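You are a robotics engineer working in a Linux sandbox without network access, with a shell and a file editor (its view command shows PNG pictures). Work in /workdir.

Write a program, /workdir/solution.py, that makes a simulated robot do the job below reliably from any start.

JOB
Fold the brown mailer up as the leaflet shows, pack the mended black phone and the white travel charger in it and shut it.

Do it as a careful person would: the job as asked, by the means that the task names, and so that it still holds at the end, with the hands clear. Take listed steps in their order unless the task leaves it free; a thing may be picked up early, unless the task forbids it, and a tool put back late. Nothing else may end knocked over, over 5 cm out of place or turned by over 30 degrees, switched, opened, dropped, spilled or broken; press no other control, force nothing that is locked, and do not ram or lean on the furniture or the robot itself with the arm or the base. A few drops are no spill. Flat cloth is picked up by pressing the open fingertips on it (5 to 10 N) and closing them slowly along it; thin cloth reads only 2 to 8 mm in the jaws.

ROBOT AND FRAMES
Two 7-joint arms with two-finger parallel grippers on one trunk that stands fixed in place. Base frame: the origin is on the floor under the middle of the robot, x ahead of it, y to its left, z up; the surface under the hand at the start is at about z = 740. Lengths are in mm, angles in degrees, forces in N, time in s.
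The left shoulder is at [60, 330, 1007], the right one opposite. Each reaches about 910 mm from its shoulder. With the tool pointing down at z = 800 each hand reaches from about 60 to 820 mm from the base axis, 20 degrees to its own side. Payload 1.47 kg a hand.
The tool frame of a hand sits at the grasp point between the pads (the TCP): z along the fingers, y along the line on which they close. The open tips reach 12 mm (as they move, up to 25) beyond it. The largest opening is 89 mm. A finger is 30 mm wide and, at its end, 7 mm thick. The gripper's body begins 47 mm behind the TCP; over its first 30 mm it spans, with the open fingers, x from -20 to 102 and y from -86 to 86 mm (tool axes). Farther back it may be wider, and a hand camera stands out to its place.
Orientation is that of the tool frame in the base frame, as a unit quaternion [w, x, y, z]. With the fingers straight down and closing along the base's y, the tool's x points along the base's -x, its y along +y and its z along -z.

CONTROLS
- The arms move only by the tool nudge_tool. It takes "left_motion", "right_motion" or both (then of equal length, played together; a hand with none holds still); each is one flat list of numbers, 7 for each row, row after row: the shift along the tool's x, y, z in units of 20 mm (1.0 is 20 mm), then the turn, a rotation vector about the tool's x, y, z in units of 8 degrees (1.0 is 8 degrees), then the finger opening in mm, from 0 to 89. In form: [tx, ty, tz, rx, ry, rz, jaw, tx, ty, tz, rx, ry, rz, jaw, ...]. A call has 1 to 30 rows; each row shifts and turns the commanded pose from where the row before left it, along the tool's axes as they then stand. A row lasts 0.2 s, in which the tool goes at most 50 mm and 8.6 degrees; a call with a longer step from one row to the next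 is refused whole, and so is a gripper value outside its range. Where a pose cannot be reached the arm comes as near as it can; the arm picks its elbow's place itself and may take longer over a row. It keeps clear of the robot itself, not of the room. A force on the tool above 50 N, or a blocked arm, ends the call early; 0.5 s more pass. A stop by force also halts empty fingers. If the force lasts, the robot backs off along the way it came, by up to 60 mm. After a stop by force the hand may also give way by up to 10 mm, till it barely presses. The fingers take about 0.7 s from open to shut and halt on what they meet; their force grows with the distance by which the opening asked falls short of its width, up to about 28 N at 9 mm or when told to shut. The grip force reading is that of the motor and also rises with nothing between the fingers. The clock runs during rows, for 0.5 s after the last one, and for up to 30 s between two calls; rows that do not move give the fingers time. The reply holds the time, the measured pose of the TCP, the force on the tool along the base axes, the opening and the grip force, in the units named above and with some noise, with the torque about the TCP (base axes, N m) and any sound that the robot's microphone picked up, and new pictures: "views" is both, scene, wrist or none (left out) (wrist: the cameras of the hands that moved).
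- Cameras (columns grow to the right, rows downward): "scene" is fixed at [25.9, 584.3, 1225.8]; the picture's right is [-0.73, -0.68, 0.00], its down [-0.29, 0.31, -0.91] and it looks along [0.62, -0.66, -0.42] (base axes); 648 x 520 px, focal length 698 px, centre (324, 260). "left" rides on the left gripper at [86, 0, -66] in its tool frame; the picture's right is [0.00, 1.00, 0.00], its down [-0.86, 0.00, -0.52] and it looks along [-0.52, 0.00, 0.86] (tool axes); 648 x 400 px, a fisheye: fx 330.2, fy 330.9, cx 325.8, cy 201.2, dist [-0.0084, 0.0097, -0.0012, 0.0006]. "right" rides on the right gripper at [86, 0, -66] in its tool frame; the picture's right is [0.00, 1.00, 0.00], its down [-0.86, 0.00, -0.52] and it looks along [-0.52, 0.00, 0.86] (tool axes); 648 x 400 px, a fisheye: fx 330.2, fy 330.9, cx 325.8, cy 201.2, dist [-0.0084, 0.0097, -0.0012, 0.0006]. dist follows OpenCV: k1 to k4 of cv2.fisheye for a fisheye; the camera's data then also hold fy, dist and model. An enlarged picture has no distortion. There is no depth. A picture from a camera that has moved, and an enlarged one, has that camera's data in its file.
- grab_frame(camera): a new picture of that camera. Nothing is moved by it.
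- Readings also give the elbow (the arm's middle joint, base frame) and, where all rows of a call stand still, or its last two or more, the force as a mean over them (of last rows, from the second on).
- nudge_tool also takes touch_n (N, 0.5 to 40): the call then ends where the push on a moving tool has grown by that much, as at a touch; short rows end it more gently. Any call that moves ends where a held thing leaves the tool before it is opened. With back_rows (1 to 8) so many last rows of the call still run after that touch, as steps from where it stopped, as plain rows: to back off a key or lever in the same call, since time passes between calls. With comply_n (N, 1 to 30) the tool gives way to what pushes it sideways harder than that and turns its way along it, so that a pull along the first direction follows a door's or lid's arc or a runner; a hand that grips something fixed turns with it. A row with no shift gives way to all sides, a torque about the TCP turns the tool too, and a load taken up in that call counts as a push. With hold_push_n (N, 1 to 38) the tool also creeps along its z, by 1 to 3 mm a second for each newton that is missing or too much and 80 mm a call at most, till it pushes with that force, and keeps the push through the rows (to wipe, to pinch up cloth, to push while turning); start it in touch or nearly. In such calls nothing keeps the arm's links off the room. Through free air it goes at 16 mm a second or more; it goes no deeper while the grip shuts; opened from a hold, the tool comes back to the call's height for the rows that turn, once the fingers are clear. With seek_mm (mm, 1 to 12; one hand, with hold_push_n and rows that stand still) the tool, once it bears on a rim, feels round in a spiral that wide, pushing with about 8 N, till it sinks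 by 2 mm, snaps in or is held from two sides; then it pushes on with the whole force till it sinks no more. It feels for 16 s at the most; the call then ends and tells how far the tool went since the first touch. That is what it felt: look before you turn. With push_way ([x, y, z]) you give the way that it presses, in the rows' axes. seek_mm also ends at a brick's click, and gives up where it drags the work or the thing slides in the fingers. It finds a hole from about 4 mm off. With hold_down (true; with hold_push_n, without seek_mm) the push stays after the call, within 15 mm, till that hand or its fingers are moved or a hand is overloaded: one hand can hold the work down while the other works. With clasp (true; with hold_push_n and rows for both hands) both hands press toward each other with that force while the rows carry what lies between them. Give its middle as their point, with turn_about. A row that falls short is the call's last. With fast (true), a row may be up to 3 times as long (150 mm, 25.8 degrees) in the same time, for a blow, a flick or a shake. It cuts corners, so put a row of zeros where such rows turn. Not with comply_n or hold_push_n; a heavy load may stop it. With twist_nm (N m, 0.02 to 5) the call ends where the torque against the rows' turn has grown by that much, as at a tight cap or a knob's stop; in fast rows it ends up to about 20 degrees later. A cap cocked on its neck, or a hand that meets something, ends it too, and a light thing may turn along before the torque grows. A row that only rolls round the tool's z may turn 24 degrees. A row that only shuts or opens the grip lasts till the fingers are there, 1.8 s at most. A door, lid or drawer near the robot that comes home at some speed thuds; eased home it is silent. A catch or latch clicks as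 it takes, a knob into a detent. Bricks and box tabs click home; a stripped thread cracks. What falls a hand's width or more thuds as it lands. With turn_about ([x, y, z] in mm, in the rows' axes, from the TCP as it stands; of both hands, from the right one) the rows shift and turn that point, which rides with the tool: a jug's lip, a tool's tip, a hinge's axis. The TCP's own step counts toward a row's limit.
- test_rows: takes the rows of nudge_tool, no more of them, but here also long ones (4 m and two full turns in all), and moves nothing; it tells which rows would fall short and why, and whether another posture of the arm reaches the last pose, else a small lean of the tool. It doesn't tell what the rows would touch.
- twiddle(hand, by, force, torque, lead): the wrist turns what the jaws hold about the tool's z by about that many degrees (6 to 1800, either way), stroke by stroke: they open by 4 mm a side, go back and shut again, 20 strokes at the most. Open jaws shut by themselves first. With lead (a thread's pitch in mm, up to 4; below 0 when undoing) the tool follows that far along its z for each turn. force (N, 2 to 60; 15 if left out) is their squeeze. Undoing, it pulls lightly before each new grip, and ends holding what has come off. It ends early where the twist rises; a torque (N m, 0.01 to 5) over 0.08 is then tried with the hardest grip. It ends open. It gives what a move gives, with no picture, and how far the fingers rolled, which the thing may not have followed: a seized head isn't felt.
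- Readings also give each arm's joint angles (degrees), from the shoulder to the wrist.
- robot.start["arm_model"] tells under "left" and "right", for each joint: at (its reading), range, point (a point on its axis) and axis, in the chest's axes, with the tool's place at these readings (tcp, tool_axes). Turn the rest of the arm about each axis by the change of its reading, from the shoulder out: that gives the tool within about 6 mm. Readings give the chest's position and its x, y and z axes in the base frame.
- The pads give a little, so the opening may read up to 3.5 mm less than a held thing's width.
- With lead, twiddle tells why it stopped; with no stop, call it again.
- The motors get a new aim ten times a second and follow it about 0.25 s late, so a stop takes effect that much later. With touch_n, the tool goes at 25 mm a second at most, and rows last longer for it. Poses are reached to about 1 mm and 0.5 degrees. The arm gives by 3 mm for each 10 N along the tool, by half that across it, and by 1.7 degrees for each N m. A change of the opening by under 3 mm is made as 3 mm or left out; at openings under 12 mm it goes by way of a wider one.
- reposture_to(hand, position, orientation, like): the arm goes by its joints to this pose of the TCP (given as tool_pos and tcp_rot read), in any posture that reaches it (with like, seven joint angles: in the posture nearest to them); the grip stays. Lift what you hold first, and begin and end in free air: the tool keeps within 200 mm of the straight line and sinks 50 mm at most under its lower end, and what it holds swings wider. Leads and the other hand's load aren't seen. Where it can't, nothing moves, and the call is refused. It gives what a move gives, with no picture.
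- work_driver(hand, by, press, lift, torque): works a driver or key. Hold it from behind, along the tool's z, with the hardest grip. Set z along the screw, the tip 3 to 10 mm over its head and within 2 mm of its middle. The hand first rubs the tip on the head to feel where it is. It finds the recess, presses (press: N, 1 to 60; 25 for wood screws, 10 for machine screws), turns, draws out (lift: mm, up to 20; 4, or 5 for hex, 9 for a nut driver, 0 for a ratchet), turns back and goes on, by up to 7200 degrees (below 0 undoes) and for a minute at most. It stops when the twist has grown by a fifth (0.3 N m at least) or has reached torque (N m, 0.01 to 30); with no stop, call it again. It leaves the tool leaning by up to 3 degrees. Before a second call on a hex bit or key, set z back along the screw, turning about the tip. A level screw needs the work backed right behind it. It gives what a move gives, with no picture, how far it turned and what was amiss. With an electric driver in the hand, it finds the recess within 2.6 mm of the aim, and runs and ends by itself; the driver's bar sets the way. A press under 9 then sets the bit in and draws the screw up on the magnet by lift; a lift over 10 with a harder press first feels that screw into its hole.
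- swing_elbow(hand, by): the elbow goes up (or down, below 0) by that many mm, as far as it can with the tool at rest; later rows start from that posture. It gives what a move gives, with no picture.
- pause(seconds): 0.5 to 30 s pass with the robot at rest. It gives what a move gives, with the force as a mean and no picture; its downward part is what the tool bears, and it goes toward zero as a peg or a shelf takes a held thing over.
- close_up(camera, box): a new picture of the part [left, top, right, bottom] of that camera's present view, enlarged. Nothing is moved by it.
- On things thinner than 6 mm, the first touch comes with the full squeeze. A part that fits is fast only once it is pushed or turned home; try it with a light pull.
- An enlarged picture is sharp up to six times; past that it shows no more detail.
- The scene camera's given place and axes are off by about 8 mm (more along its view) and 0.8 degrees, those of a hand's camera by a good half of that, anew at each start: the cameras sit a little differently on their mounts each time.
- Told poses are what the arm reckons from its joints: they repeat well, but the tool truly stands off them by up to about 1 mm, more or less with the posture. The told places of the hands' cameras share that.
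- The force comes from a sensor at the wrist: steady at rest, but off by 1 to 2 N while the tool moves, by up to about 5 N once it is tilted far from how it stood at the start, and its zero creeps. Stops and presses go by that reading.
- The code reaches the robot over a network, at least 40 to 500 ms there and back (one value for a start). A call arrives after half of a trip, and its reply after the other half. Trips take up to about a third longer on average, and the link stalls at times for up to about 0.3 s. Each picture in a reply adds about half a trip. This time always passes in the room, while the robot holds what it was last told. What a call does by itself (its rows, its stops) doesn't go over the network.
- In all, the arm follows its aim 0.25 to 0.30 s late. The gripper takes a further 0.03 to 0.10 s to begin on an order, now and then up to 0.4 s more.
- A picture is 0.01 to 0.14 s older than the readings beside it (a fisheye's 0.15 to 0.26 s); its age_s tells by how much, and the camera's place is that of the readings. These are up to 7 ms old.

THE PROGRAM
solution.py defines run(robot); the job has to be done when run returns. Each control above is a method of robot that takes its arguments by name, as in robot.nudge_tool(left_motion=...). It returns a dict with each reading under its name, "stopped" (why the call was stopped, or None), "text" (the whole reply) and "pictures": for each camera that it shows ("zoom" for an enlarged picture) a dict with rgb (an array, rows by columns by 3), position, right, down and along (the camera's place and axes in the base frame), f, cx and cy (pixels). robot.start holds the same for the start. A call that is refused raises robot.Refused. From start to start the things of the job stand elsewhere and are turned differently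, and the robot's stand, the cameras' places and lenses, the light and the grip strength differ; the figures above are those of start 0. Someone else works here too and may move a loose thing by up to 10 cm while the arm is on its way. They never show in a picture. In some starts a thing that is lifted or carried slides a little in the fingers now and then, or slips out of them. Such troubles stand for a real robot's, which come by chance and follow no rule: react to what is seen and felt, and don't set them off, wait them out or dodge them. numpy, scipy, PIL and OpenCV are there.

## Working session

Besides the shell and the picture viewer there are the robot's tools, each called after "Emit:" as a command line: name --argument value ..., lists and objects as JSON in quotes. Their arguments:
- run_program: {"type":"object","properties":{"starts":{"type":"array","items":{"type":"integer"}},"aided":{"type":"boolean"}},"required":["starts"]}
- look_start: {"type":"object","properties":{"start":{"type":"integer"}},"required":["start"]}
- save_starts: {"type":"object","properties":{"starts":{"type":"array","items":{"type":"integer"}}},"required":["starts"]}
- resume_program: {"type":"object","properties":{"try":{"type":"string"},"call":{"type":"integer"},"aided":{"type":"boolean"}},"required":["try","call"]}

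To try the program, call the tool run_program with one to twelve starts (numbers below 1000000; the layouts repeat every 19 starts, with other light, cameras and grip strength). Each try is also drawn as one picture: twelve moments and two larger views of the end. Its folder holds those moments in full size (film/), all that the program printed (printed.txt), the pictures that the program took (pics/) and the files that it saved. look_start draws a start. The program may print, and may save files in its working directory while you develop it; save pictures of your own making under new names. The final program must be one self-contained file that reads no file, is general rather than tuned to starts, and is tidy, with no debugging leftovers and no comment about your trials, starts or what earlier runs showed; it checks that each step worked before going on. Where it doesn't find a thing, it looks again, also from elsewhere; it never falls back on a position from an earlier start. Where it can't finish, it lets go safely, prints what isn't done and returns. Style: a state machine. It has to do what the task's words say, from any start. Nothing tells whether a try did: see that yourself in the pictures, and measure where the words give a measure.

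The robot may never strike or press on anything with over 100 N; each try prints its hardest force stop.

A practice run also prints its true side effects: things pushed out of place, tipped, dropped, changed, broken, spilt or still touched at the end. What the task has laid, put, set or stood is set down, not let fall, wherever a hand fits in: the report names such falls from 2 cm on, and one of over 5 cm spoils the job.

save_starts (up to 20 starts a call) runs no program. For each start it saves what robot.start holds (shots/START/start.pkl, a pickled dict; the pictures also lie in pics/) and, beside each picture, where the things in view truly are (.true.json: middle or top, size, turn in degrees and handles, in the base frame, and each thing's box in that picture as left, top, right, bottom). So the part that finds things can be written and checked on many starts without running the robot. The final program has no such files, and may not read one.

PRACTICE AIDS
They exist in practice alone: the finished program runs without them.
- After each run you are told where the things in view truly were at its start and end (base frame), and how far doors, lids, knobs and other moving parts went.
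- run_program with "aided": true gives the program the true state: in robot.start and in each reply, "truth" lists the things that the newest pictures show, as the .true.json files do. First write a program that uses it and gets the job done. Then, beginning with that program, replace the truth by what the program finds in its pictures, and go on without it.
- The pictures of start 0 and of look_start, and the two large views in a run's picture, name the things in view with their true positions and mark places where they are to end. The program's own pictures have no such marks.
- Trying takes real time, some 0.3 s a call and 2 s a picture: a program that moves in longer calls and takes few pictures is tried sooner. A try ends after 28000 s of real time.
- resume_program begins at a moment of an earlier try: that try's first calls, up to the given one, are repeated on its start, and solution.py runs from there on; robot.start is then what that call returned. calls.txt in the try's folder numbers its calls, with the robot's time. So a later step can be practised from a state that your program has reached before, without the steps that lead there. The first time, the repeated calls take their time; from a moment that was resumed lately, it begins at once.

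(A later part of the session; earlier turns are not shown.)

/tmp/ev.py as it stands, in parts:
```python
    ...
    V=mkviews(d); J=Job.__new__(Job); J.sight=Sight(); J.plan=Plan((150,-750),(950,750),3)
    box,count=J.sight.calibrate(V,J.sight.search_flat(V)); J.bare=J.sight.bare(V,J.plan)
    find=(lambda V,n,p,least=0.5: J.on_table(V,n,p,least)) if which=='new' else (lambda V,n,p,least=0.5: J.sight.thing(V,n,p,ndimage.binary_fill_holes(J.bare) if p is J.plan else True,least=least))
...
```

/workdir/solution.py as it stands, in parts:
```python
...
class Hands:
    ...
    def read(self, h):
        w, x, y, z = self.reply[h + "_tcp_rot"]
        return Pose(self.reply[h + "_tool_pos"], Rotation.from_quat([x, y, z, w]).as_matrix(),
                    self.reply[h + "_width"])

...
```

```bash
cd /workdir; sed -i "s/J.bare=J.sight.bare(V,J.plan)/J.bare=J.sight.bare(V,J.plan); J.edge=d['edge']/" /tmp/ev.py; python3 /tmp/ev.py new; awk 'length>120{print FILENAME": "FNR": "length}' solution.py; python3 -m pyflakes solution.py 2>&1 | head; wc -l solution.py
```

```text
060_start38 clip0.02 n953 box1.0 p:0.77/5 c:0.90/9 | c0.87/9 in-p0.00 p0.88/2 p0.89/1 in-p0.85 c0.87/8 in-c0.95
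060_start40 clip0.00 n1162 box0.6 p:0.71/4 c:0.88/7 | p0.89/2 p0.88/2 c0.89/9 in-p0.02 p0.89/3 in-p0.79 c0.90/9 in-c0.92
060_start43 clip0.01 n883 box0.6 p:0.74/2 c:0.88/8 | p0.88/0 in-p0.00 p0.87/0 in-p0.82 c0.92/7 in-c0.95
060_start44 clip0.00 n1272 box0.8 p:0.68/3 c:0.89/9 | p0.88/2 c0.89/11 in-p0.01 p0.88/2 in-p0.81 c0.90/10 in-c0.93
060_start45 clip0.03 n1101 box1.2 p:0.81/1 c:0.88/9 | p0.89/2 c0.90/9 c0.86/11 c0.90/10 in-p0.02 p0.89/2 in-p0.81 c0.90/10 in-c0.93
060_start47 clip0.00 n1203 box1.2 p:0.78/2 c:0.88/9 | c0.87/9 c0.87/7 in-p0.05 p0.89/2 in-p0.75 c0.87/9 in-c0.91
060_start50 clip0.00 n1028 box0.6 p:0.77/2 c:0.90/8 | p0.88/1 in-p0.01 p0.88/2 in-p0.82 c0.91/8 in-c0.91
060_start51 clip0.00 n1064 box0.9 p:0.78/2 c:0.88/9 | p0.88/1 c0.87/11 in-p0.05 p0.87/2 p0.84/1 in-p0.75 c0.90/10 in-c0.94
060_start52 clip0.00 n1108 box0.7 p:0.78/4 c:0.86/7 | p0.88/2 in-p0.00 p0.88/0 p0.88/2 in-p0.82 c0.87/11 in-c0.93
060_start53 clip0.00 n1185 box1.2 p:0.72/3 c:0.90/9 | p0.88/1 in-p0.08 p0.88/1 p0.88/1 in-p0.73 c0.88/8 in-c0.94
060_start54 clip0.00 n1047 box0.6 p:0.75/1 c:0.86/7 | p0.88/0 c0.87/13 in-p0.00 p0.89/1 in-p0.85 c0.88/14 in-c0.91
060_start74 clip0.06 n1032 box0.2 p:0.75/2 c:0.86/5 | in-p0.03 p0.89/1 in-p0.82 c0.88/11 in-c0.93
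066_start49 clip0.00 n1256 box0.6 p:0.74/1 c:0.88/8 | p0.89/1 c0.90/10 in-p0.00 p0.90/1 in-p0.84 c0.91/8 in-c0.92
066_start57 clip0.00 n1011 box0.3 p:0.76/4 c:0.89/9 | c0.86/8 in-p0.00 p0.89/1 in-p0.85 c0.86/7 in-c0.94
066_start58 clip0.01 n1190 box2.1 p:0.77/7 c:0.89/10 | c0.85/4 in-p0.18 p0.88/4 in-p0.63 c0.86/5 in-c0.95
066_start60 clip0.12 n1204 box1.1 p:0.71/3 c:0.88/8 | p0.88/2 c0.86/13 in-p0.00 p0.89/3 in-p0.81 c0.89/12 in-c0.97
066_start61 clip0.01 n1000 box0.6 p:0.80/3 c:0.84/9 | p0.88/2 c0.85/7 in-p0.00 p0.89/3 in-p0.83 c0.88/7 in-c0.94
066_start64 clip0.00 n1072 box2.8 p:0.76/6 c:0.83/9 | p0.89/1 c0.89/5 in-p0.04 p0.89/1 in-p0.79 c0.89/6 in-c0.96
066_start65 clip0.00 n1259 box0.6 p:0.73/3 c:0.90/9 | p0.87/3 c0.91/11 in-p0.01 p0.87/1 in-p0.81 c0.91/10 in-c0.91
066_start66 clip0.00 n1160 box0.6 p:0.76/2 c:0.89/9 | c0.87/8 in-p0.00 p0.89/1 in-p0.84 c0.87/9 in-c0.92
066_start67 clip0.00 n1100 box1.5 p:0.79/2 c:0.88/8 | p0.89/1 c0.89/8 in-p0.04 p0.89/2 in-p0.83 c0.90/8 in-c0.93
066_start71 clip0.05 n926 box0.3 p:0.83/2 c:0.91/10 | p0.88/2 in-p0.08 p0.88/2 in-p0.74 c0.86/10 in-c0.91
066_start73 clip0.01 n909 box1.3 p:0.77/3 c:0.88/10 | p0.88/3 c0.85/12 in-p0.01 p0.89/2 in-p0.82 c0.87/13 in-c0.93
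066_start75 clip0.00 n1265 box0.4 p:0.77/3 c:0.87/9 | c0.87/7 in-p0.05 p0.88/1 in-p0.78 c0.85/7 in-c0.94
070_start78 clip0.00 n1039 box1.0 p:0.73/6 c:0.89/10 | p0.84/1 p0.80/1 c0.90/8 in-p0.00 p0.85/2 in-p0.82 c0.89/7 in-c0.88
070_start79 clip0.00 n1300 box1.7 p:0.72/3 c:0.90/12 | p0.89/1 c0.84/12 in-p0.00 p0.89/2 in-p0.83 c0.86/11 in-c0.92
070_start81 clip0.00 n1054 box1.1 p:0.71/2 c:0.83/8 | p0.88/1 in-p0.01 p0.87/1 in-p0.82 c0.92/9 in-c0.91
070_start82 clip0.01 n1111 box1.6 p:0.72/4 c:0.89/8 | p0.88/2 c0.92/9 in-p0.01 p0.88/2 in-p0.81 c0.91/10 in-c0.90
070_start83 clip0.00 n1167 box0.5 p:0.79/1 c:0.89/9 | p0.88/1 c0.87/9 in-p0.07 p0.88/1 in-p0.74 c0.88/10 in-c0.97
070_start85 clip0.01 n1101 box1.0 p:0.77/6 c:0.90/9 | c0.84/9 in-p0.01 p0.88/3 in-p0.82 c0.85/9 c0.88/8 c0.85/7 in-c0.92
070_start88 clip0.11 n1045 box1.0 p:0.69/5 c:0.86/9 | p0.88/4 in-p0.00 p0.88/5 in-p0.83 c0.92/10 c0.90/12 in-c0.85
070_start89 clip0.02 n1014 box2.2 p:0.71/2 c:0.91/9 | p0.86/3 c0.90/8 in-p0.00 p0.87/2 in-p0.82 c0.90/8 in-c0.90
070_start90 clip0.00 n1109 box0.7 p:0.76/1 c:0.89/9 | p0.88/3 in-p0.00 p0.88/2 in-p0.85 c0.87/11 in-c0.94
070_start91 clip0.09 n1015 box0.7 p:0.67/0 c:0.90/9 | p0.88/1 in-p0.01 p0.88/2 in-p0.82 c0.87/6 in-c0.86
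070_start92 clip0.03 n987 box1.6 p:0.74/1 c:0.94/10 | p0.88/2 c0.87/12 in-p0.00 p0.88/1 in-p0.84 c0.88/11 in-c0.84
070_start93 clip0.02 n959 box1.0 p:0.78/3 c:0.79/2 | in-p0.00 p0.89/2 in-p0.85 c0.88/8 in-c0.96
python3.13: No module named pyflakes
1402 solution.py
```

```bash
cd /workdir; python3 - <<'E'
import ast,re,collections
src=open('solution.py').read(); t=ast.parse(src)
words=collections.Counter(re.findall(r'\w+',src))
for n in ast.walk(t):
    if isinstance(n,(ast.FunctionDef,ast.ClassDef)) and words[n.name]<2: print('unused def',n.name)
    if isinstance(n,ast.FunctionDef):
        st={x.id for x in ast.walk(n) if isinstance(x,ast.Name) and isinstance(x.ctx,ast.Store)}|{a.arg for a in n.args.args}
        ld={x.id for x in ast.walk(n) if isinstance(x,ast.Name) and isinstance(x.ctx,ast.Load)}
        u=st-ld-{'_','self'}
        if u: print(n.name,'unused',u)
for n in t.body:
    if isinstance(n,ast.Assign):
        for x in ast.walk(n.targets[0]):
            if isinstance(x,ast.Name) and words[x.id]<2: print('unused const',x.id)
    if isinstance(n,(ast.Import,ast.ImportFrom)):
        for a in n.names:
            if words[a.asname or a.name]<2: print('unused import',a.name)
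print([l for l in src.splitlines() if re.search(r'open\(|truth|pickle|debug|TODO|start \d',l)])
print(max(map(len,src.splitlines())))
E
mkdir -p dev/old/072; cp dev/{core,sight,track,steps}.py solution.py dev/old/072/; md5sum solution.py
```

```text
unused def run
[]
120
e21456f8a61ef16b9d9a32d427b12cd3  solution.py
```

Emit:
run_program --starts '[105,112,113,114,115,116,117,118,119,120,121,122]' --aided false

```text
start 105: the program ran to its end; ended at 938 s after 394 calls; force stops 0; side effects: none; picture: runs/072_start105/film.png
truly, at the start (base frame, mm): brown mailer middle [529.0, -62.0, 741.0], turned -34.0 degrees; mended black phone middle [606.0, -263.0, 748.0], turned 126.0 degrees; brown mailer inside top [531.0, -58.0, 743.0], turned -34.0 degrees; white travel charger middle [539.0, 268.0, 751.0], turned -99.0 degrees; brown mailer left lid wing middle [539.0, 129.0, 741.0], turned to 0.0 degrees (shut 90.0, open 0.0); brown mailer left back ear middle [485.0, 66.0, 741.0], turned to 0.0 degrees (shut 90.0, open 0.0); brown mailer left inner wall middle [375.0, 43.0, 741.0], turned to -0.0 degrees (shut 90.0, open 0.0); brown mailer left wall top middle [403.0, 25.0, 741.0], turned to -0.0 degrees (shut 90.0, open 0.0); brown mailer left outer wall middle [430.0, 6.0, 741.0], turned to -0.0 degrees (shut 90.0, open 0.0); brown mailer front wall middle [482.0, -129.0, 741.0], turned to 0.0 degrees (shut 90.0, open 0.0); brown mailer lid middle [620.0, 72.0, 741.0], turned to -0.0 degrees (shut 90.0, open 0.0); brown mailer back wall middle [575.0, 6.0, 741.0], turned to -0.0 degrees (shut 90.0, open 0.0); brown mailer left front ear middle [394.0, -67.0, 741.0], turned to -0.0 degrees (shut 90.0, open 0.0); brown mailer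 tuck flap middle [664.0, 136.0, 741.0], turned to -0.0 degrees (shut 90.0, open 0.0); brown mailer right front ear middle [572.0, -189.0, 741.0], turned to -0.0 degrees (shut 90.0, open 0.0); brown mailer right outer wall middle [627.0, -129.0, 741.0], turned to -0.0 degrees (shut 90.0, open 0.0)
truly, at the end (base frame, mm): brown mailer right wall top middle [460.0, 120.0, 803.0], turned to 80.1 degrees (shut 90.0, open 0.0); brown mailer left wall top middle [462.0, -51.0, 803.0], turned to 89.5 degrees (shut 90.0, open 0.0); brown mailer right lid wing middle [459.0, 111.0, 778.0], turned to 90.3 degrees (shut 90.0, open 0.0); brown mailer left lid wing middle [461.0, -41.0, 778.0], turned to 93.2 degrees (shut 90.0, open 0.0); brown mailer right outer wall middle [460.0, 123.0, 772.0], turned to 89.6 degrees (shut 90.0, open 0.0); brown mailer left outer wall middle [462.0, -54.0, 772.0], turned to 89.5 degrees (shut 90.0, open 0.0); brown mailer right inner wall middle [460.0, 116.0, 774.0], turned to 99.1 degrees (shut 90.0, open 0.0); brown mailer left inner wall middle [462.0, -47.0, 773.0], turned to 89.9 degrees (shut 90.0, open 0.0); brown mailer lid middle [461.0, 34.0, 800.0], turned to 91.2 degrees (shut 90.0, open 0.0); brown mailer front wall middle [513.0, 35.0, 772.0], turned to 89.2 degrees (shut 90.0, open 0.0); brown mailer tuck flap middle [510.0, 35.0, 771.0], turned to 88.3 degrees (shut 90.0, open 0.0); brown mailer back wall middle [410.0, 34.0, 772.0], turned to 91.2 degrees (shut 90.0, open 0.0); mailer leaflet middle [913.0, -51.0, 873.0], turned -89.0 degrees
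truly, parts that move: brown mailer left lid wing turns from 90 (shut) to 0 (open) degrees: 0 at the start, 0 to 161.5 on the way, 93.2 at the end; brown mailer left back ear turns from 90 (shut) to 0 (open) degrees: 0 at the start, -50.2 to 148.7 on the way, 89.5 at the end; brown mailer left inner wall turns from 90 (shut) to 0 (open) degrees: -0 at the start, -0 to 109.9 on the way, 89.9 at the end; brown mailer left wall top turns from 90 (shut) to 0 (open) degrees: -0 at the start, -0 to 98.6 on the way, 89.5 at the end; brown mailer left outer wall turns from 90 (shut) to 0 (open) degrees: -0 at the start, -0 to 90 on the way, 89.5 at the end; brown mailer front wall turns from 90 (shut) to 0 (open) degrees: 0 at the start, 0 to 139.2 on the way, 89.2 at the end; brown mailer lid turns from 90 (shut) to 0 (open) degrees: -0 at the start, -24.9 to 91.4 on the way, 91.2 at the end; brown mailer back wall turns from 90 (shut) to 0 (open) degrees: -0 at the start, -0 to 152.5 on the way, 91.2 at the end
The mailer is folded, packed and shut.

start 112: the program ran to its end; ended at 775 s after 380 calls; force stops 0; side effects: none; picture: runs/072_start112/film.png
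truly, at the start (base frame, mm): brown mailer middle [567.0, 75.0, 741.0], turned -144.0 degrees; mended black phone middle [704.0, -238.0, 748.0], turned 140.0 degrees; brown mailer inside top [569.0, 72.0, 743.0], turned -144.0 degrees; white travel charger middle [652.0, 436.0, 751.0], turned 131.0 degrees; brown mailer front wall middle [519.0, 141.0, 741.0], turned to 0.0 degrees (shut 90.0, open 0.0); brown mailer right inner wall middle [416.0, -34.0, 741.0], turned to -0.0 degrees (shut 90.0, open 0.0); brown mailer right wall top middle [443.0, -15.0, 741.0], turned to -0.0 degrees (shut 90.0, open 0.0); brown mailer right front ear middle [432.0, 77.0, 741.0], turned to -0.0 degrees (shut 90.0, open 0.0); brown mailer left front ear middle [606.0, 203.0, 741.0], turned to -0.0 degrees (shut 90.0, open 0.0); brown mailer right outer wall middle [470.0, 5.0, 741.0], turned to -0.0 degrees (shut 90.0, open 0.0); brown mailer right back ear middle [527.0, -53.0, 741.0], turned to 0.0 degrees (shut 90.0, open 0.0); brown mailer right lid wing middle [582.0, -115.0, 741.0], turned to 0.0 degrees (shut 90.0, open 0.0); brown mailer left outer wall middle [663.0, 145.0, 741.0], turned to -0.0 degrees (shut 90.0, open 0.0); brown mailer left wall top middle [690.0, 165.0, 741.0], turned to -0.0 degrees (shut 90.0, open 0.0); brown mailer left inner wall middle [717.0, 184.0, 741.0], turned to -0.0 degrees (shut 90.0, open 0.0); brown mailer back wall middle [615.0, 9.0, 741.0], turned to -0.0 degrees (shut 90.0, open 0.0)
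truly, at the end (base frame, mm): brown mailer right wall top middle [470.0, 117.0, 803.0], turned to 88.8 degrees (shut 90.0, open 0.0); brown mailer left wall top middle [469.0, -54.0, 802.0], turned to 90.5 degrees (shut 90.0, open 0.0); brown mailer right lid wing middle [469.0, 109.0, 778.0], turned to 89.3 degrees (shut 90.0, open 0.0); brown mailer right outer wall middle [470.0, 120.0, 772.0], turned to 89.5 degrees (shut 90.0, open 0.0); brown mailer left lid wing middle [468.0, -45.0, 778.0], turned to 90.2 degrees (shut 90.0, open 0.0); brown mailer right inner wall middle [470.0, 113.0, 773.0], turned to 90.5 degrees (shut 90.0, open 0.0); brown mailer left outer wall middle [469.0, -57.0, 772.0], turned to 89.5 degrees (shut 90.0, open 0.0); brown mailer left inner wall middle [469.0, -50.0, 773.0], turned to 88.9 degrees (shut 90.0, open 0.0); brown mailer lid middle [470.0, 32.0, 800.0], turned to 91.4 degrees (shut 90.0, open 0.0); brown mailer front wall middle [522.0, 31.0, 772.0], turned to 89.2 degrees (shut 90.0, open 0.0); brown mailer tuck flap middle [519.0, 31.0, 771.0], turned to 88.2 degrees (shut 90.0, open 0.0); brown mailer back wall middle [419.0, 32.0, 772.0], turned to 91.2 degrees (shut 90.0, open 0.0)
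truly, parts that move: brown mailer front wall turns from 90 (shut) to 0 (open) degrees: 0 at the start, 0 to 140.1 on the way, 89.2 at the end; brown mailer right inner wall turns from 90 (shut) to 0 (open) degrees: -0 at the start, -0.1 to 108.4 on the way, 90.5 at the end; brown mailer right wall top turns from 90 (shut) to 0 (open) degrees: -0 at the start, -0.8 to 98.4 on the way, 88.8 at the end; brown mailer right front ear turns from 90 (shut) to 0 (open) degrees: -0 at the start, -12 to 149.4 on the way, 89.4 at the end; brown mailer left front ear turns from 90 (shut) to 0 (open) degrees: -0 at the start, -12 to 152.3 on the way, 89.4 at the end; brown mailer right outer wall turns from 90 (shut) to 0 (open) degrees: -0 at the start, -0 to 89.9 on the way, 89.5 at the end; brown mailer right back ear turns from 90 (shut) to 0 (open) degrees: 0 at the start, -60.8 to 151.9 on the way, 89.5 at the end; brown mailer right lid wing turns from 90 (shut) to 0 (open) degrees: 0 at the start, 0 to 156.8 on the way, 89.3 at the end
The mailer is folded, packed and shut.

start 113: the program ran to its end; ended at 733 s after 369 calls; force stops 0; side effects: none; picture: runs/072_start113/film.png
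truly, at the start (base frame, mm): brown mailer middle [508.0, -93.0, 741.0], turned 28.0 degrees; mended black phone middle [500.0, -398.0, 748.0], turned 113.0 degrees; brown mailer inside top [506.0, -90.0, 743.0], turned 28.0 degrees; white travel charger middle [496.0, 260.0, 751.0], turned -31.0 degrees; brown mailer left front ear middle [452.0, -215.0, 741.0], turned to -0.0 degrees (shut 90.0, open 0.0); brown mailer tuck flap middle [394.0, 117.0, 741.0], turned to -0.0 degrees (shut 90.0, open 0.0); brown mailer right lid wing middle [518.0, 97.0, 741.0], turned to 0.0 degrees (shut 90.0, open 0.0); brown mailer lid middle [431.0, 50.0, 741.0], turned to -0.0 degrees (shut 90.0, open 0.0); brown mailer left wall top middle [374.0, -166.0, 741.0], turned to -0.0 degrees (shut 90.0, open 0.0); brown mailer left outer wall middle [403.0, -150.0, 741.0], turned to -0.0 degrees (shut 90.0, open 0.0); brown mailer front wall middle [547.0, -165.0, 741.0], turned to 0.0 degrees (shut 90.0, open 0.0); brown mailer left inner wall middle [345.0, -182.0, 741.0], turned to -0.0 degrees (shut 90.0, open 0.0); brown mailer back wall middle [469.0, -21.0, 741.0], turned to -0.0 degrees (shut 90.0, open 0.0); brown mailer right back ear middle [564.0, 29.0, 741.0], turned to 0.0 degrees (shut 90.0, open 0.0); brown mailer left lid wing middle [344.0, 2.0, 741.0], turned to 0.0 degrees (shut 90.0, open 0.0); brown mailer left back ear middle [375.0, -73.0, 741.0], turned to 0.0 degrees (shut 90.0, open 0.0)
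truly, at the end (base frame, mm): brown mailer right wall top middle [467.0, 117.0, 803.0], turned to 89.7 degrees (shut 90.0, open 0.0); brown mailer left wall top middle [468.0, -53.0, 803.0], turned to 87.6 degrees (shut 90.0, open 0.0); brown mailer right lid wing middle [466.0, 109.0, 778.0], turned to 89.9 degrees (shut 90.0, open 0.0); brown mailer left lid wing middle [466.0, -45.0, 778.0], turned to 90.3 degrees (shut 90.0, open 0.0); brown mailer right outer wall middle [467.0, 121.0, 772.0], turned to 89.5 degrees (shut 90.0, open 0.0); brown mailer left outer wall middle [468.0, -56.0, 772.0], turned to 89.5 degrees (shut 90.0, open 0.0); brown mailer left inner wall middle [468.0, -49.0, 773.0], turned to 91.7 degrees (shut 90.0, open 0.0); brown mailer right inner wall middle [467.0, 113.0, 773.0], turned to 89.6 degrees (shut 90.0, open 0.0); brown mailer lid middle [467.0, 32.0, 800.0], turned to 91.4 degrees (shut 90.0, open 0.0); brown mailer front wall middle [519.0, 32.0, 772.0], turned to 89.2 degrees (shut 90.0, open 0.0); brown mailer tuck flap middle [516.0, 32.0, 771.0], turned to 88.2 degrees (shut 90.0, open 0.0); brown mailer back wall middle [416.0, 32.0, 772.0], turned to 91.2 degrees (shut 90.0, open 0.0); mailer leaflet middle [901.0, -217.0, 873.0], turned -103.0 degrees
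truly, parts that move: brown mailer left front ear turns from 90 (shut) to 0 (open) degrees: -0 at the start, -10.2 to 153 on the way, 89.4 at the end; brown mailer tuck flap turns from 90 (shut) to 0 (open) degrees: -0 at the start, -0 to 141.1 on the way, 88.2 at the end; brown mailer right lid wing turns from 90 (shut) to 0 (open) degrees: 0 at the start, -0.1 to 157.4 on the way, 89.9 at the end; brown mailer lid turns from 90 (shut) to 0 (open) degrees: -0 at the start, -27.2 to 91.4 on the way, 91.4 at the end; brown mailer left wall top turns from 90 (shut) to 0 (open) degrees: -0 at the start, -0 to 99 on the way, 87.6 at the end; brown mailer left outer wall turns from 90 (shut) to 0 (open) degrees: -0 at the start, -0 to 90.1 on the way, 89.5 at the end; brown mailer front wall turns from 90 (shut) to 0 (open) degrees: 0 at the start, 0 to 139.2 on the way, 89.2 at the end; brown mailer left inner wall turns from 90 (shut) to 0 (open) degrees: -0 at the start, -0 to 108.9 on the way, 91.7 at the end
The mailer is folded, packed and shut.

start 114: the program ran to its end; ended at 822 s after 370 calls; force stops 0; side effects: none; picture: runs/072_start114/film.png
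truly, at the start (base frame, mm): brown mailer middle [436.0, -89.0, 741.0], turned -78.0 degrees; mended black phone middle [642.0, -356.0, 748.0], turned 71.0 degrees; brown mailer inside top [440.0, -88.0, 743.0], turned -78.0 degrees; white travel charger middle [559.0, 211.0, 751.0], turned -123.0 degrees; brown mailer right inner wall middle [476.0, -270.0, 741.0], turned to -0.0 degrees (shut 90.0, open 0.0); brown mailer right wall top middle [469.0, -238.0, 741.0], turned to -0.0 degrees (shut 90.0, open 0.0); brown mailer right outer wall middle [462.0, -205.0, 741.0], turned to -0.0 degrees (shut 90.0, open 0.0); brown mailer right back ear middle [538.0, -177.0, 741.0], turned to 0.0 degrees (shut 90.0, open 0.0); brown mailer right lid wing middle [616.0, -151.0, 741.0], turned to 0.0 degrees (shut 90.0, open 0.0); brown mailer right front ear middle [381.0, -211.0, 741.0], turned to -0.0 degrees (shut 90.0, open 0.0); brown mailer back wall middle [516.0, -71.0, 741.0], turned to -0.0 degrees (shut 90.0, open 0.0); brown mailer lid middle [595.0, -54.0, 741.0], turned to -0.0 degrees (shut 90.0, open 0.0); brown mailer front wall middle [356.0, -107.0, 741.0], turned to -0.0 degrees (shut 90.0, open 0.0); brown mailer tuck flap middle [670.0, -38.0, 741.0], turned to -0.0 degrees (shut 90.0, open 0.0)
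truly, at the end (base frame, mm): brown mailer right wall top middle [474.0, 118.0, 803.0], turned to 89.7 degrees (shut 90.0, open 0.0); brown mailer left wall top middle [473.0, -52.0, 802.0], turned to 90.5 degrees (shut 90.0, open 0.0); brown mailer right lid wing middle [473.0, 110.0, 778.0], turned to 90.8 degrees (shut 90.0, open 0.0); brown mailer right outer wall middle [474.0, 122.0, 772.0], turned to 89.5 degrees (shut 90.0, open 0.0); brown mailer left lid wing middle [472.0, -44.0, 778.0], turned to 89.1 degrees (shut 90.0, open 0.0); brown mailer right inner wall middle [474.0, 115.0, 773.0], turned to 89.6 degrees (shut 90.0, open 0.0); brown mailer left outer wall middle [473.0, -55.0, 772.0], turned to 89.5 degrees (shut 90.0, open 0.0); brown mailer left inner wall middle [473.0, -48.0, 773.0], turned to 88.8 degrees (shut 90.0, open 0.0); brown mailer lid middle [473.0, 33.0, 800.0], turned to 91.4 degrees (shut 90.0, open 0.0); brown mailer front wall middle [526.0, 33.0, 772.0], turned to 89.2 degrees (shut 90.0, open 0.0); brown mailer tuck flap middle [523.0, 33.0, 771.0], turned to 88.2 degrees (shut 90.0, open 0.0); brown mailer back wall middle [423.0, 33.0, 772.0], turned to 91.2 degrees (shut 90.0, open 0.0)
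truly, parts that move: brown mailer right inner wall turns from 90 (shut) to 0 (open) degrees: -0 at the start, -0.1 to 109.3 on the way, 89.6 at the end; brown mailer right wall top turns from 90 (shut) to 0 (open) degrees: -0 at the start, -0 to 95.5 on the way, 89.7 at the end; brown mailer right outer wall turns from 90 (shut) to 0 (open) degrees: -0 at the start, -0 to 90.4 on the way, 89.5 at the end; brown mailer right back ear turns from 90 (shut) to 0 (open) degrees: 0 at the start, -52.6 to 150.9 on the way, 89.5 at the end; brown mailer right lid wing turns from 90 (shut) to 0 (open) degrees: 0 at the start, -0.3 to 158.1 on the way, 90.8 at the end; brown mailer right front ear turns from 90 (shut) to 0 (open) degrees: -0 at the start, -13.5 to 155.5 on the way, 89.4 at the end; brown mailer back wall turns from 90 (shut) to 0 (open) degrees: -0 at the start, -0 to 153.2 on the way, 91.2 at the end; brown mailer lid turns from 90 (shut) to 0 (open) degrees: -0 at the start, -25.6 to 91.5 on the way, 91.4 at the end
The mailer is folded, packed and shut.

start 115: the program ran to its end; ended at 783 s after 385 calls; force stops 0; side effects: none; picture: runs/072_start115/film.png
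truly, at the start (base frame, mm): brown mailer middle [430.0, -127.0, 741.0], turned -81.0 degrees; mended black phone middle [607.0, -367.0, 748.0], turned 104.0 degrees; brown mailer inside top [434.0, -127.0, 743.0], turned -81.0 degrees; white travel charger middle [481.0, 229.0, 751.0], turned -8.0 degrees; brown mailer right inner wall middle [459.0, -311.0, 741.0], turned to -0.0 degrees (shut 90.0, open 0.0); brown mailer right wall top middle [454.0, -278.0, 741.0], turned to -0.0 degrees (shut 90.0, open 0.0); brown mailer right outer wall middle [449.0, -245.0, 741.0], turned to -0.0 degrees (shut 90.0, open 0.0); brown mailer right front ear middle [367.0, -246.0, 741.0], turned to -0.0 degrees (shut 90.0, open 0.0); brown mailer right back ear middle [526.0, -221.0, 741.0], turned to 0.0 degrees (shut 90.0, open 0.0); brown mailer left inner wall middle [401.0, 56.0, 741.0], turned to -0.0 degrees (shut 90.0, open 0.0); brown mailer left wall top middle [406.0, 24.0, 741.0], turned to -0.0 degrees (shut 90.0, open 0.0); brown mailer left back ear middle [493.0, -9.0, 741.0], turned to 0.0 degrees (shut 90.0, open 0.0); brown mailer left outer wall middle [411.0, -10.0, 741.0], turned to -0.0 degrees (shut 90.0, open 0.0); brown mailer front wall middle [349.0, -140.0, 741.0], turned to 0.0 degrees (shut 90.0, open 0.0); brown mailer left lid wing middle [575.0, -4.0, 741.0], turned to 0.0 degrees (shut 90.0, open 0.0); brown mailer right lid wing middle [606.0, -200.0, 741.0], turned to 0.0 degrees (shut 90.0, open 0.0)
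truly, at the end (base frame, mm): brown mailer right wall top middle [474.0, 118.0, 803.0], turned to 87.4 degrees (shut 90.0, open 0.0); brown mailer left wall top middle [472.0, -52.0, 803.0], turned to 90.4 degrees (shut 90.0, open 0.0); brown mailer right lid wing middle [472.0, 110.0, 778.0], turned to 89.5 degrees (shut 90.0, open 0.0); brown mailer left lid wing middle [470.0, -44.0, 778.0], turned to 90.2 degrees (shut 90.0, open 0.0); brown mailer left outer wall middle [472.0, -55.0, 772.0], turned to 89.5 degrees (shut 90.0, open 0.0); brown mailer right outer wall middle [474.0, 122.0, 772.0], turned to 89.5 degrees (shut 90.0, open 0.0); brown mailer right inner wall middle [474.0, 115.0, 773.0], turned to 91.9 degrees (shut 90.0, open 0.0); brown mailer left inner wall middle [472.0, -48.0, 773.0], turned to 88.9 degrees (shut 90.0, open 0.0); brown mailer lid middle [472.0, 33.0, 800.0], turned to 91.4 degrees (shut 90.0, open 0.0); brown mailer front wall middle [525.0, 33.0, 772.0], turned to 89.2 degrees (shut 90.0, open 0.0); brown mailer tuck flap middle [522.0, 33.0, 771.0], turned to 88.2 degrees (shut 90.0, open 0.0); brown mailer back wall middle [422.0, 34.0, 772.0], turned to 91.2 degrees (shut 90.0, open 0.0); mailer leaflet middle [885.0, -92.0, 873.0], turned -72.0 degrees
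truly, parts that move: brown mailer right inner wall turns from 90 (shut) to 0 (open) degrees: -0 at the start, -0.1 to 109 on the way, 91.9 at the end; brown mailer right wall top turns from 90 (shut) to 0 (open) degrees: -0 at the start, -0.4 to 96.5 on the way, 87.4 at the end; brown mailer right outer wall turns from 90 (shut) to 0 (open) degrees: -0 at the start, -0 to 90.1 on the way, 89.5 at the end; brown mailer right front ear turns from 90 (shut) to 0 (open) degrees: -0 at the start, -11.8 to 158.4 on the way, 89.4 at the end; brown mailer right back ear turns from 90 (shut) to 0 (open) degrees: 0 at the start, -59.3 to 146.7 on the way, 89.5 at the end; brown mailer left inner wall turns from 90 (shut) to 0 (open) degrees: -0 at the start, -0 to 109.2 on the way, 88.9 at the end; brown mailer left wall top turns from 90 (shut) to 0 (open) degrees: -0 at the start, -0 to 99.1 on the way, 90.4 at the end; brown mailer left back ear turns from 90 (shut) to 0 (open) degrees: 0 at the start, -59.3 to 151.4 on the way, 89.5 at the end
clear_area: the fingers missed the charger
The mailer is folded, packed and shut.

start 116: the program ran to its end; ended at 826 s after 424 calls; force stops 0; side effects: none; picture: runs/072_start116/film.png
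truly, at the start (base frame, mm): brown mailer middle [613.0, -90.0, 741.0], turned -55.0 degrees; mended black phone middle [655.0, -340.0, 748.0], turned -171.0 degrees; brown mailer inside top [617.0, -87.0, 743.0], turned -55.0 degrees; white travel charger middle [640.0, 294.0, 751.0], turned -97.0 degrees; brown mailer front wall middle [547.0, -137.0, 741.0], turned to 0.0 degrees (shut 90.0, open 0.0); brown mailer left inner wall middle [506.0, 62.0, 741.0], turned to -0.0 degrees (shut 90.0, open 0.0); brown mailer right front ear middle [610.0, -224.0, 741.0], turned to -0.0 degrees (shut 90.0, open 0.0); brown mailer left wall top middle [525.0, 35.0, 741.0], turned to -0.0 degrees (shut 90.0, open 0.0); brown mailer left front ear middle [485.0, -49.0, 741.0], turned to -0.0 degrees (shut 90.0, open 0.0); brown mailer left outer wall middle [544.0, 7.0, 741.0], turned to -0.0 degrees (shut 90.0, open 0.0); brown mailer left back ear middle [617.0, 45.0, 741.0], turned to 0.0 degrees (shut 90.0, open 0.0); brown mailer right outer wall middle [682.0, -187.0, 741.0], turned to -0.0 degrees (shut 90.0, open 0.0); brown mailer right wall top middle [702.0, -214.0, 741.0], turned to -0.0 degrees (shut 90.0, open 0.0); brown mailer right inner wall middle [721.0, -241.0, 741.0], turned to -0.0 degrees (shut 90.0, open 0.0); brown mailer left lid wing middle [688.0, 85.0, 741.0], turned to 0.0 degrees (shut 90.0, open 0.0); brown mailer back wall middle [680.0, -42.0, 741.0], turned to -0.0 degrees (shut 90.0, open 0.0)
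truly, at the end (base frame, mm): brown mailer left wall top middle [482.0, -53.0, 803.0], turned to 89.4 degrees (shut 90.0, open 0.0); brown mailer right wall top middle [475.0, 117.0, 803.0], turned to 88.5 degrees (shut 90.0, open 0.0); brown mailer left lid wing middle [481.0, -44.0, 778.0], turned to 92.4 degrees (shut 90.0, open 0.0); brown mailer left outer wall middle [483.0, -57.0, 772.0], turned to 89.5 degrees (shut 90.0, open 0.0); brown mailer right lid wing middle [474.0, 109.0, 778.0], turned to 89.6 degrees (shut 90.0, open 0.0); brown mailer left inner wall middle [482.0, -50.0, 773.0], turned to 89.9 degrees (shut 90.0, open 0.0); brown mailer right outer wall middle [475.0, 120.0, 772.0], turned to 89.5 degrees (shut 90.0, open 0.0); brown mailer right inner wall middle [475.0, 113.0, 773.0], turned to 90.8 degrees (shut 90.0, open 0.0); brown mailer lid middle [479.0, 32.0, 800.0], turned to 91.4 degrees (shut 90.0, open 0.0); brown mailer front wall middle [531.0, 34.0, 772.0], turned to 89.2 degrees (shut 90.0, open 0.0); brown mailer tuck flap middle [528.0, 34.0, 771.0], turned to 88.2 degrees (shut 90.0, open 0.0); brown mailer back wall middle [428.0, 30.0, 772.0], turned to 91.2 degrees (shut 90.0, open 0.0); mailer leaflet middle [957.0, -146.0, 873.0], turned -96.0 degrees
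truly, parts that move: brown mailer front wall turns from 90 (shut) to 0 (open) degrees: 0 at the start, 0 to 138.2 on the way, 89.2 at the end; brown mailer left inner wall turns from 90 (shut) to 0 (open) degrees: -0 at the start, -0 to 109.5 on the way, 89.9 at the end; brown mailer right front ear turns from 90 (shut) to 0 (open) degrees: -0 at the start, -7.7 to 156.3 on the way, 89.4 at the end; brown mailer left wall top turns from 90 (shut) to 0 (open) degrees: -0 at the start, -0.9 to 99.2 on the way, 89.4 at the end; brown mailer left front ear turns from 90 (shut) to 0 (open) degrees: -0 at the start, -7.7 to 154.5 on the way, 89.4 at the end; brown mailer left outer wall turns from 90 (shut) to 0 (open) degrees: -0 at the start, -0.1 to 90.3 on the way, 89.5 at the end; brown mailer left back ear turns from 90 (shut) to 0 (open) degrees: 0 at the start, -59.6 to 150.9 on the way, 89.5 at the end; brown mailer right outer wall turns from 90 (shut) to 0 (open) degrees: -0 at the start, -0 to 90.4 on the way, 89.5 at the end
The mailer is folded, packed and shut.

start 117: the program ran to its end; ended at 802 s after 398 calls; force stops 0; side effects: none; picture: runs/072_start117/film.png
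truly, at the start (base frame, mm): brown mailer middle [461.0, 10.0, 741.0], turned -76.0 degrees; mended black phone middle [552.0, -265.0, 748.0], turned -81.0 degrees; brown mailer inside top [465.0, 11.0, 743.0], turned -76.0 degrees; white travel charger middle [516.0, 263.0, 751.0], turned -153.0 degrees; brown mailer left wall top middle [425.0, 159.0, 741.0], turned to -0.0 degrees (shut 90.0, open 0.0); brown mailer left outer wall middle [433.0, 126.0, 741.0], turned to -0.0 degrees (shut 90.0, open 0.0); brown mailer left inner wall middle [417.0, 191.0, 741.0], turned to -0.0 degrees (shut 90.0, open 0.0); brown mailer left back ear middle [514.0, 134.0, 741.0], turned to 0.0 degrees (shut 90.0, open 0.0); brown mailer left front ear middle [357.0, 96.0, 741.0], turned to -0.0 degrees (shut 90.0, open 0.0); brown mailer right front ear middle [408.0, -113.0, 741.0], turned to -0.0 degrees (shut 90.0, open 0.0); brown mailer right inner wall middle [505.0, -170.0, 741.0], turned to -0.0 degrees (shut 90.0, open 0.0); brown mailer right wall top middle [497.0, -138.0, 741.0], turned to -0.0 degrees (shut 90.0, open 0.0); brown mailer left lid wing middle [595.0, 145.0, 741.0], turned to 0.0 degrees (shut 90.0, open 0.0); brown mailer right outer wall middle [489.0, -105.0, 741.0], turned to -0.0 degrees (shut 90.0, open 0.0); brown mailer back wall middle [541.0, 30.0, 741.0], turned to -0.0 degrees (shut 90.0, open 0.0); brown mailer front wall middle [381.0, -9.0, 741.0], turned to 0.0 degrees (shut 90.0, open 0.0)
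truly, at the end (base frame, mm): brown mailer left wall top middle [472.0, -57.0, 802.0], turned to 91.9 degrees (shut 90.0, open 0.0); brown mailer right wall top middle [473.0, 114.0, 803.0], turned to 90.2 degrees (shut 90.0, open 0.0); brown mailer left lid wing middle [471.0, -48.0, 778.0], turned to 91.1 degrees (shut 90.0, open 0.0); brown mailer right lid wing middle [471.0, 105.0, 778.0], turned to 90.0 degrees (shut 90.0, open 0.0); brown mailer left outer wall middle [472.0, -60.0, 772.0], turned to 89.6 degrees (shut 90.0, open 0.0); brown mailer right outer wall middle [473.0, 117.0, 772.0], turned to 89.5 degrees (shut 90.0, open 0.0); brown mailer left inner wall middle [472.0, -53.0, 773.0], turned to 87.4 degrees (shut 90.0, open 0.0); brown mailer right inner wall middle [473.0, 110.0, 773.0], turned to 89.1 degrees (shut 90.0, open 0.0); brown mailer lid middle [472.0, 28.0, 800.0], turned to 91.4 degrees (shut 90.0, open 0.0); brown mailer front wall middle [524.0, 28.0, 772.0], turned to 89.2 degrees (shut 90.0, open 0.0); brown mailer tuck flap middle [521.0, 28.0, 771.0], turned to 88.2 degrees (shut 90.0, open 0.0); brown mailer back wall middle [421.0, 29.0, 772.0], turned to 91.2 degrees (shut 90.0, open 0.0); mailer leaflet middle [824.0, -37.0, 873.0], turned -93.0 degrees
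truly, parts that move: brown mailer left wall top turns from 90 (shut) to 0 (open) degrees: -0 at the start, -0 to 99.2 on the way, 91.9 at the end; brown mailer left outer wall turns from 90 (shut) to 0 (open) degrees: -0 at the start, -0 to 90.3 on the way, 89.6 at the end; brown mailer left inner wall turns from 90 (shut) to 0 (open) degrees: -0 at the start, -0 to 109.6 on the way, 87.4 at the end; brown mailer left back ear turns from 90 (shut) to 0 (open) degrees: 0 at the start, -63.3 to 151.5 on the way, 89.5 at the end; brown mailer left front ear turns from 90 (shut) to 0 (open) degrees: -0 at the start, -12.4 to 156.8 on the way, 89.4 at the end; brown mailer right front ear turns from 90 (shut) to 0 (open) degrees: -0 at the start, -12.4 to 154.1 on the way, 89.4 at the end; brown mailer right inner wall turns from 90 (shut) to 0 (open) degrees: -0 at the start, -0 to 108.9 on the way, 89.1 at the end; brown mailer right wall top turns from 90 (shut) to 0 (open) degrees: -0 at the start, -0.9 to 98.8 on the way, 90.2 at the end
pack_charger: the fingers missed the charger
The mailer is folded, packed and shut.

start 118: the program ran to its end; ended at 725 s after 354 calls; force stops 0; side effects: none; picture: runs/072_start118/film.png
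truly, at the start (base frame, mm): brown mailer middle [489.0, -5.0, 741.0], turned -57.0 degrees; mended black phone middle [558.0, -297.0, 748.0], turned 122.0 degrees; brown mailer inside top [492.0, -3.0, 743.0], turned -57.0 degrees; white travel charger middle [605.0, 311.0, 751.0], turned -120.0 degrees; brown mailer left back ear middle [497.0, 129.0, 741.0], turned to 0.0 degrees (shut 90.0, open 0.0); brown mailer left lid wing middle [570.0, 167.0, 741.0], turned to 0.0 degrees (shut 90.0, open 0.0); brown mailer left inner wall middle [387.0, 150.0, 741.0], turned to -0.0 degrees (shut 90.0, open 0.0); brown mailer left wall top middle [405.0, 123.0, 741.0], turned to -0.0 degrees (shut 90.0, open 0.0); brown mailer left outer wall middle [423.0, 94.0, 741.0], turned to -0.0 degrees (shut 90.0, open 0.0); brown mailer right front ear middle [481.0, -139.0, 741.0], turned to -0.0 degrees (shut 90.0, open 0.0); brown mailer front wall middle [421.0, -50.0, 741.0], turned to 0.0 degrees (shut 90.0, open 0.0); brown mailer right outer wall middle [554.0, -105.0, 741.0], turned to -0.0 degrees (shut 90.0, open 0.0); brown mailer right wall top middle [573.0, -133.0, 741.0], turned to -0.0 degrees (shut 90.0, open 0.0); brown mailer lid middle [625.0, 84.0, 741.0], turned to -0.0 degrees (shut 90.0, open 0.0); brown mailer back wall middle [557.0, 40.0, 741.0], turned to -0.0 degrees (shut 90.0, open 0.0); brown mailer right inner wall middle [591.0, -160.0, 741.0], turned to -0.0 degrees (shut 90.0, open 0.0)
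truly, at the end (base frame, mm): brown mailer middle [469.0, 31.0, 741.0], turned 90.0 degrees; mended black phone middle [573.0, -324.0, 748.0], turned 121.0 degrees; brown mailer inside top [465.0, 31.0, 743.0], turned 90.0 degrees; white travel charger middle [630.0, 342.0, 751.0], turned -120.0 degrees; brown mailer right inner wall middle [470.0, 128.0, 804.0], turned to 67.7 degrees (shut 90.0, open 0.0); brown mailer right lid wing middle [393.0, 131.0, 849.0], turned to 0.7 degrees (shut 90.0, open 0.0); brown mailer left lid wing middle [392.0, -68.0, 849.0], turned to 0.6 degrees (shut 90.0, open 0.0); brown mailer right wall top middle [470.0, 157.0, 793.0], turned to 44.3 degrees (shut 90.0, open 0.0); brown mailer tuck flap middle [379.0, 31.0, 923.0], turned to 21.8 degrees (shut 90.0, open 0.0); brown mailer right front ear middle [504.0, 117.0, 774.0], turned to 86.4 degrees (shut 90.0, open 0.0); brown mailer left front ear middle [503.0, -55.0, 774.0], turned to 87.8 degrees (shut 90.0, open 0.0); brown mailer right outer wall middle [470.0, 138.0, 765.0], turned to 51.2 degrees (shut 90.0, open 0.0); brown mailer right back ear middle [436.0, 117.0, 774.0], turned to 86.2 degrees (shut 90.0, open 0.0); brown mailer left back ear middle [435.0, -56.0, 774.0], turned to 83.9 degrees (shut 90.0, open 0.0); brown mailer lid middle [392.0, 31.0, 849.0], turned to -8.1 degrees (shut 90.0, open 0.0); brown mailer left wall top middle [468.0, -122.0, 742.0], turned to -0.1 degrees (shut 90.0, open 0.0)
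truly, parts that move: brown mailer left back ear turns from 90 (shut) to 0 (open) degrees: 0 at the start, -45.3 to 148 on the way, 83.9 at the end; brown mailer left lid wing turns from 90 (shut) to 0 (open) degrees: 0 at the start, 0 to 0.8 on the way, 0.6 at the end; brown mailer left inner wall turns from 90 (shut) to 0 (open) degrees: -0 at the start, -0 to -0 on the way, -0 at the end; brown mailer left wall top turns from 90 (shut) to 0 (open) degrees: -0 at the start, -0.1 to -0 on the way, -0.1 at the end; brown mailer left outer wall turns from 90 (shut) to 0 (open) degrees: -0 at the start, -0 to 0.6 on the way, 0.2 at the end; brown mailer right front ear turns from 90 (shut) to 0 (open) degrees: -0 at the start, -9.2 to 151.2 on the way, 86.4 at the end; brown mailer front wall turns from 90 (shut) to 0 (open) degrees: 0 at the start, 0 to 138.5 on the way, 80.2 at the end; brown mailer right outer wall turns from 90 (shut) to 0 (open) degrees: -0 at the start, -0 to 90.2 on the way, 51.2 at the end
Not done: left wall, and the steps after it.

start 119: the program ran to its end; ended at 844 s after 380 calls; force stops 0; side effects: none; picture: runs/072_start119/film.png
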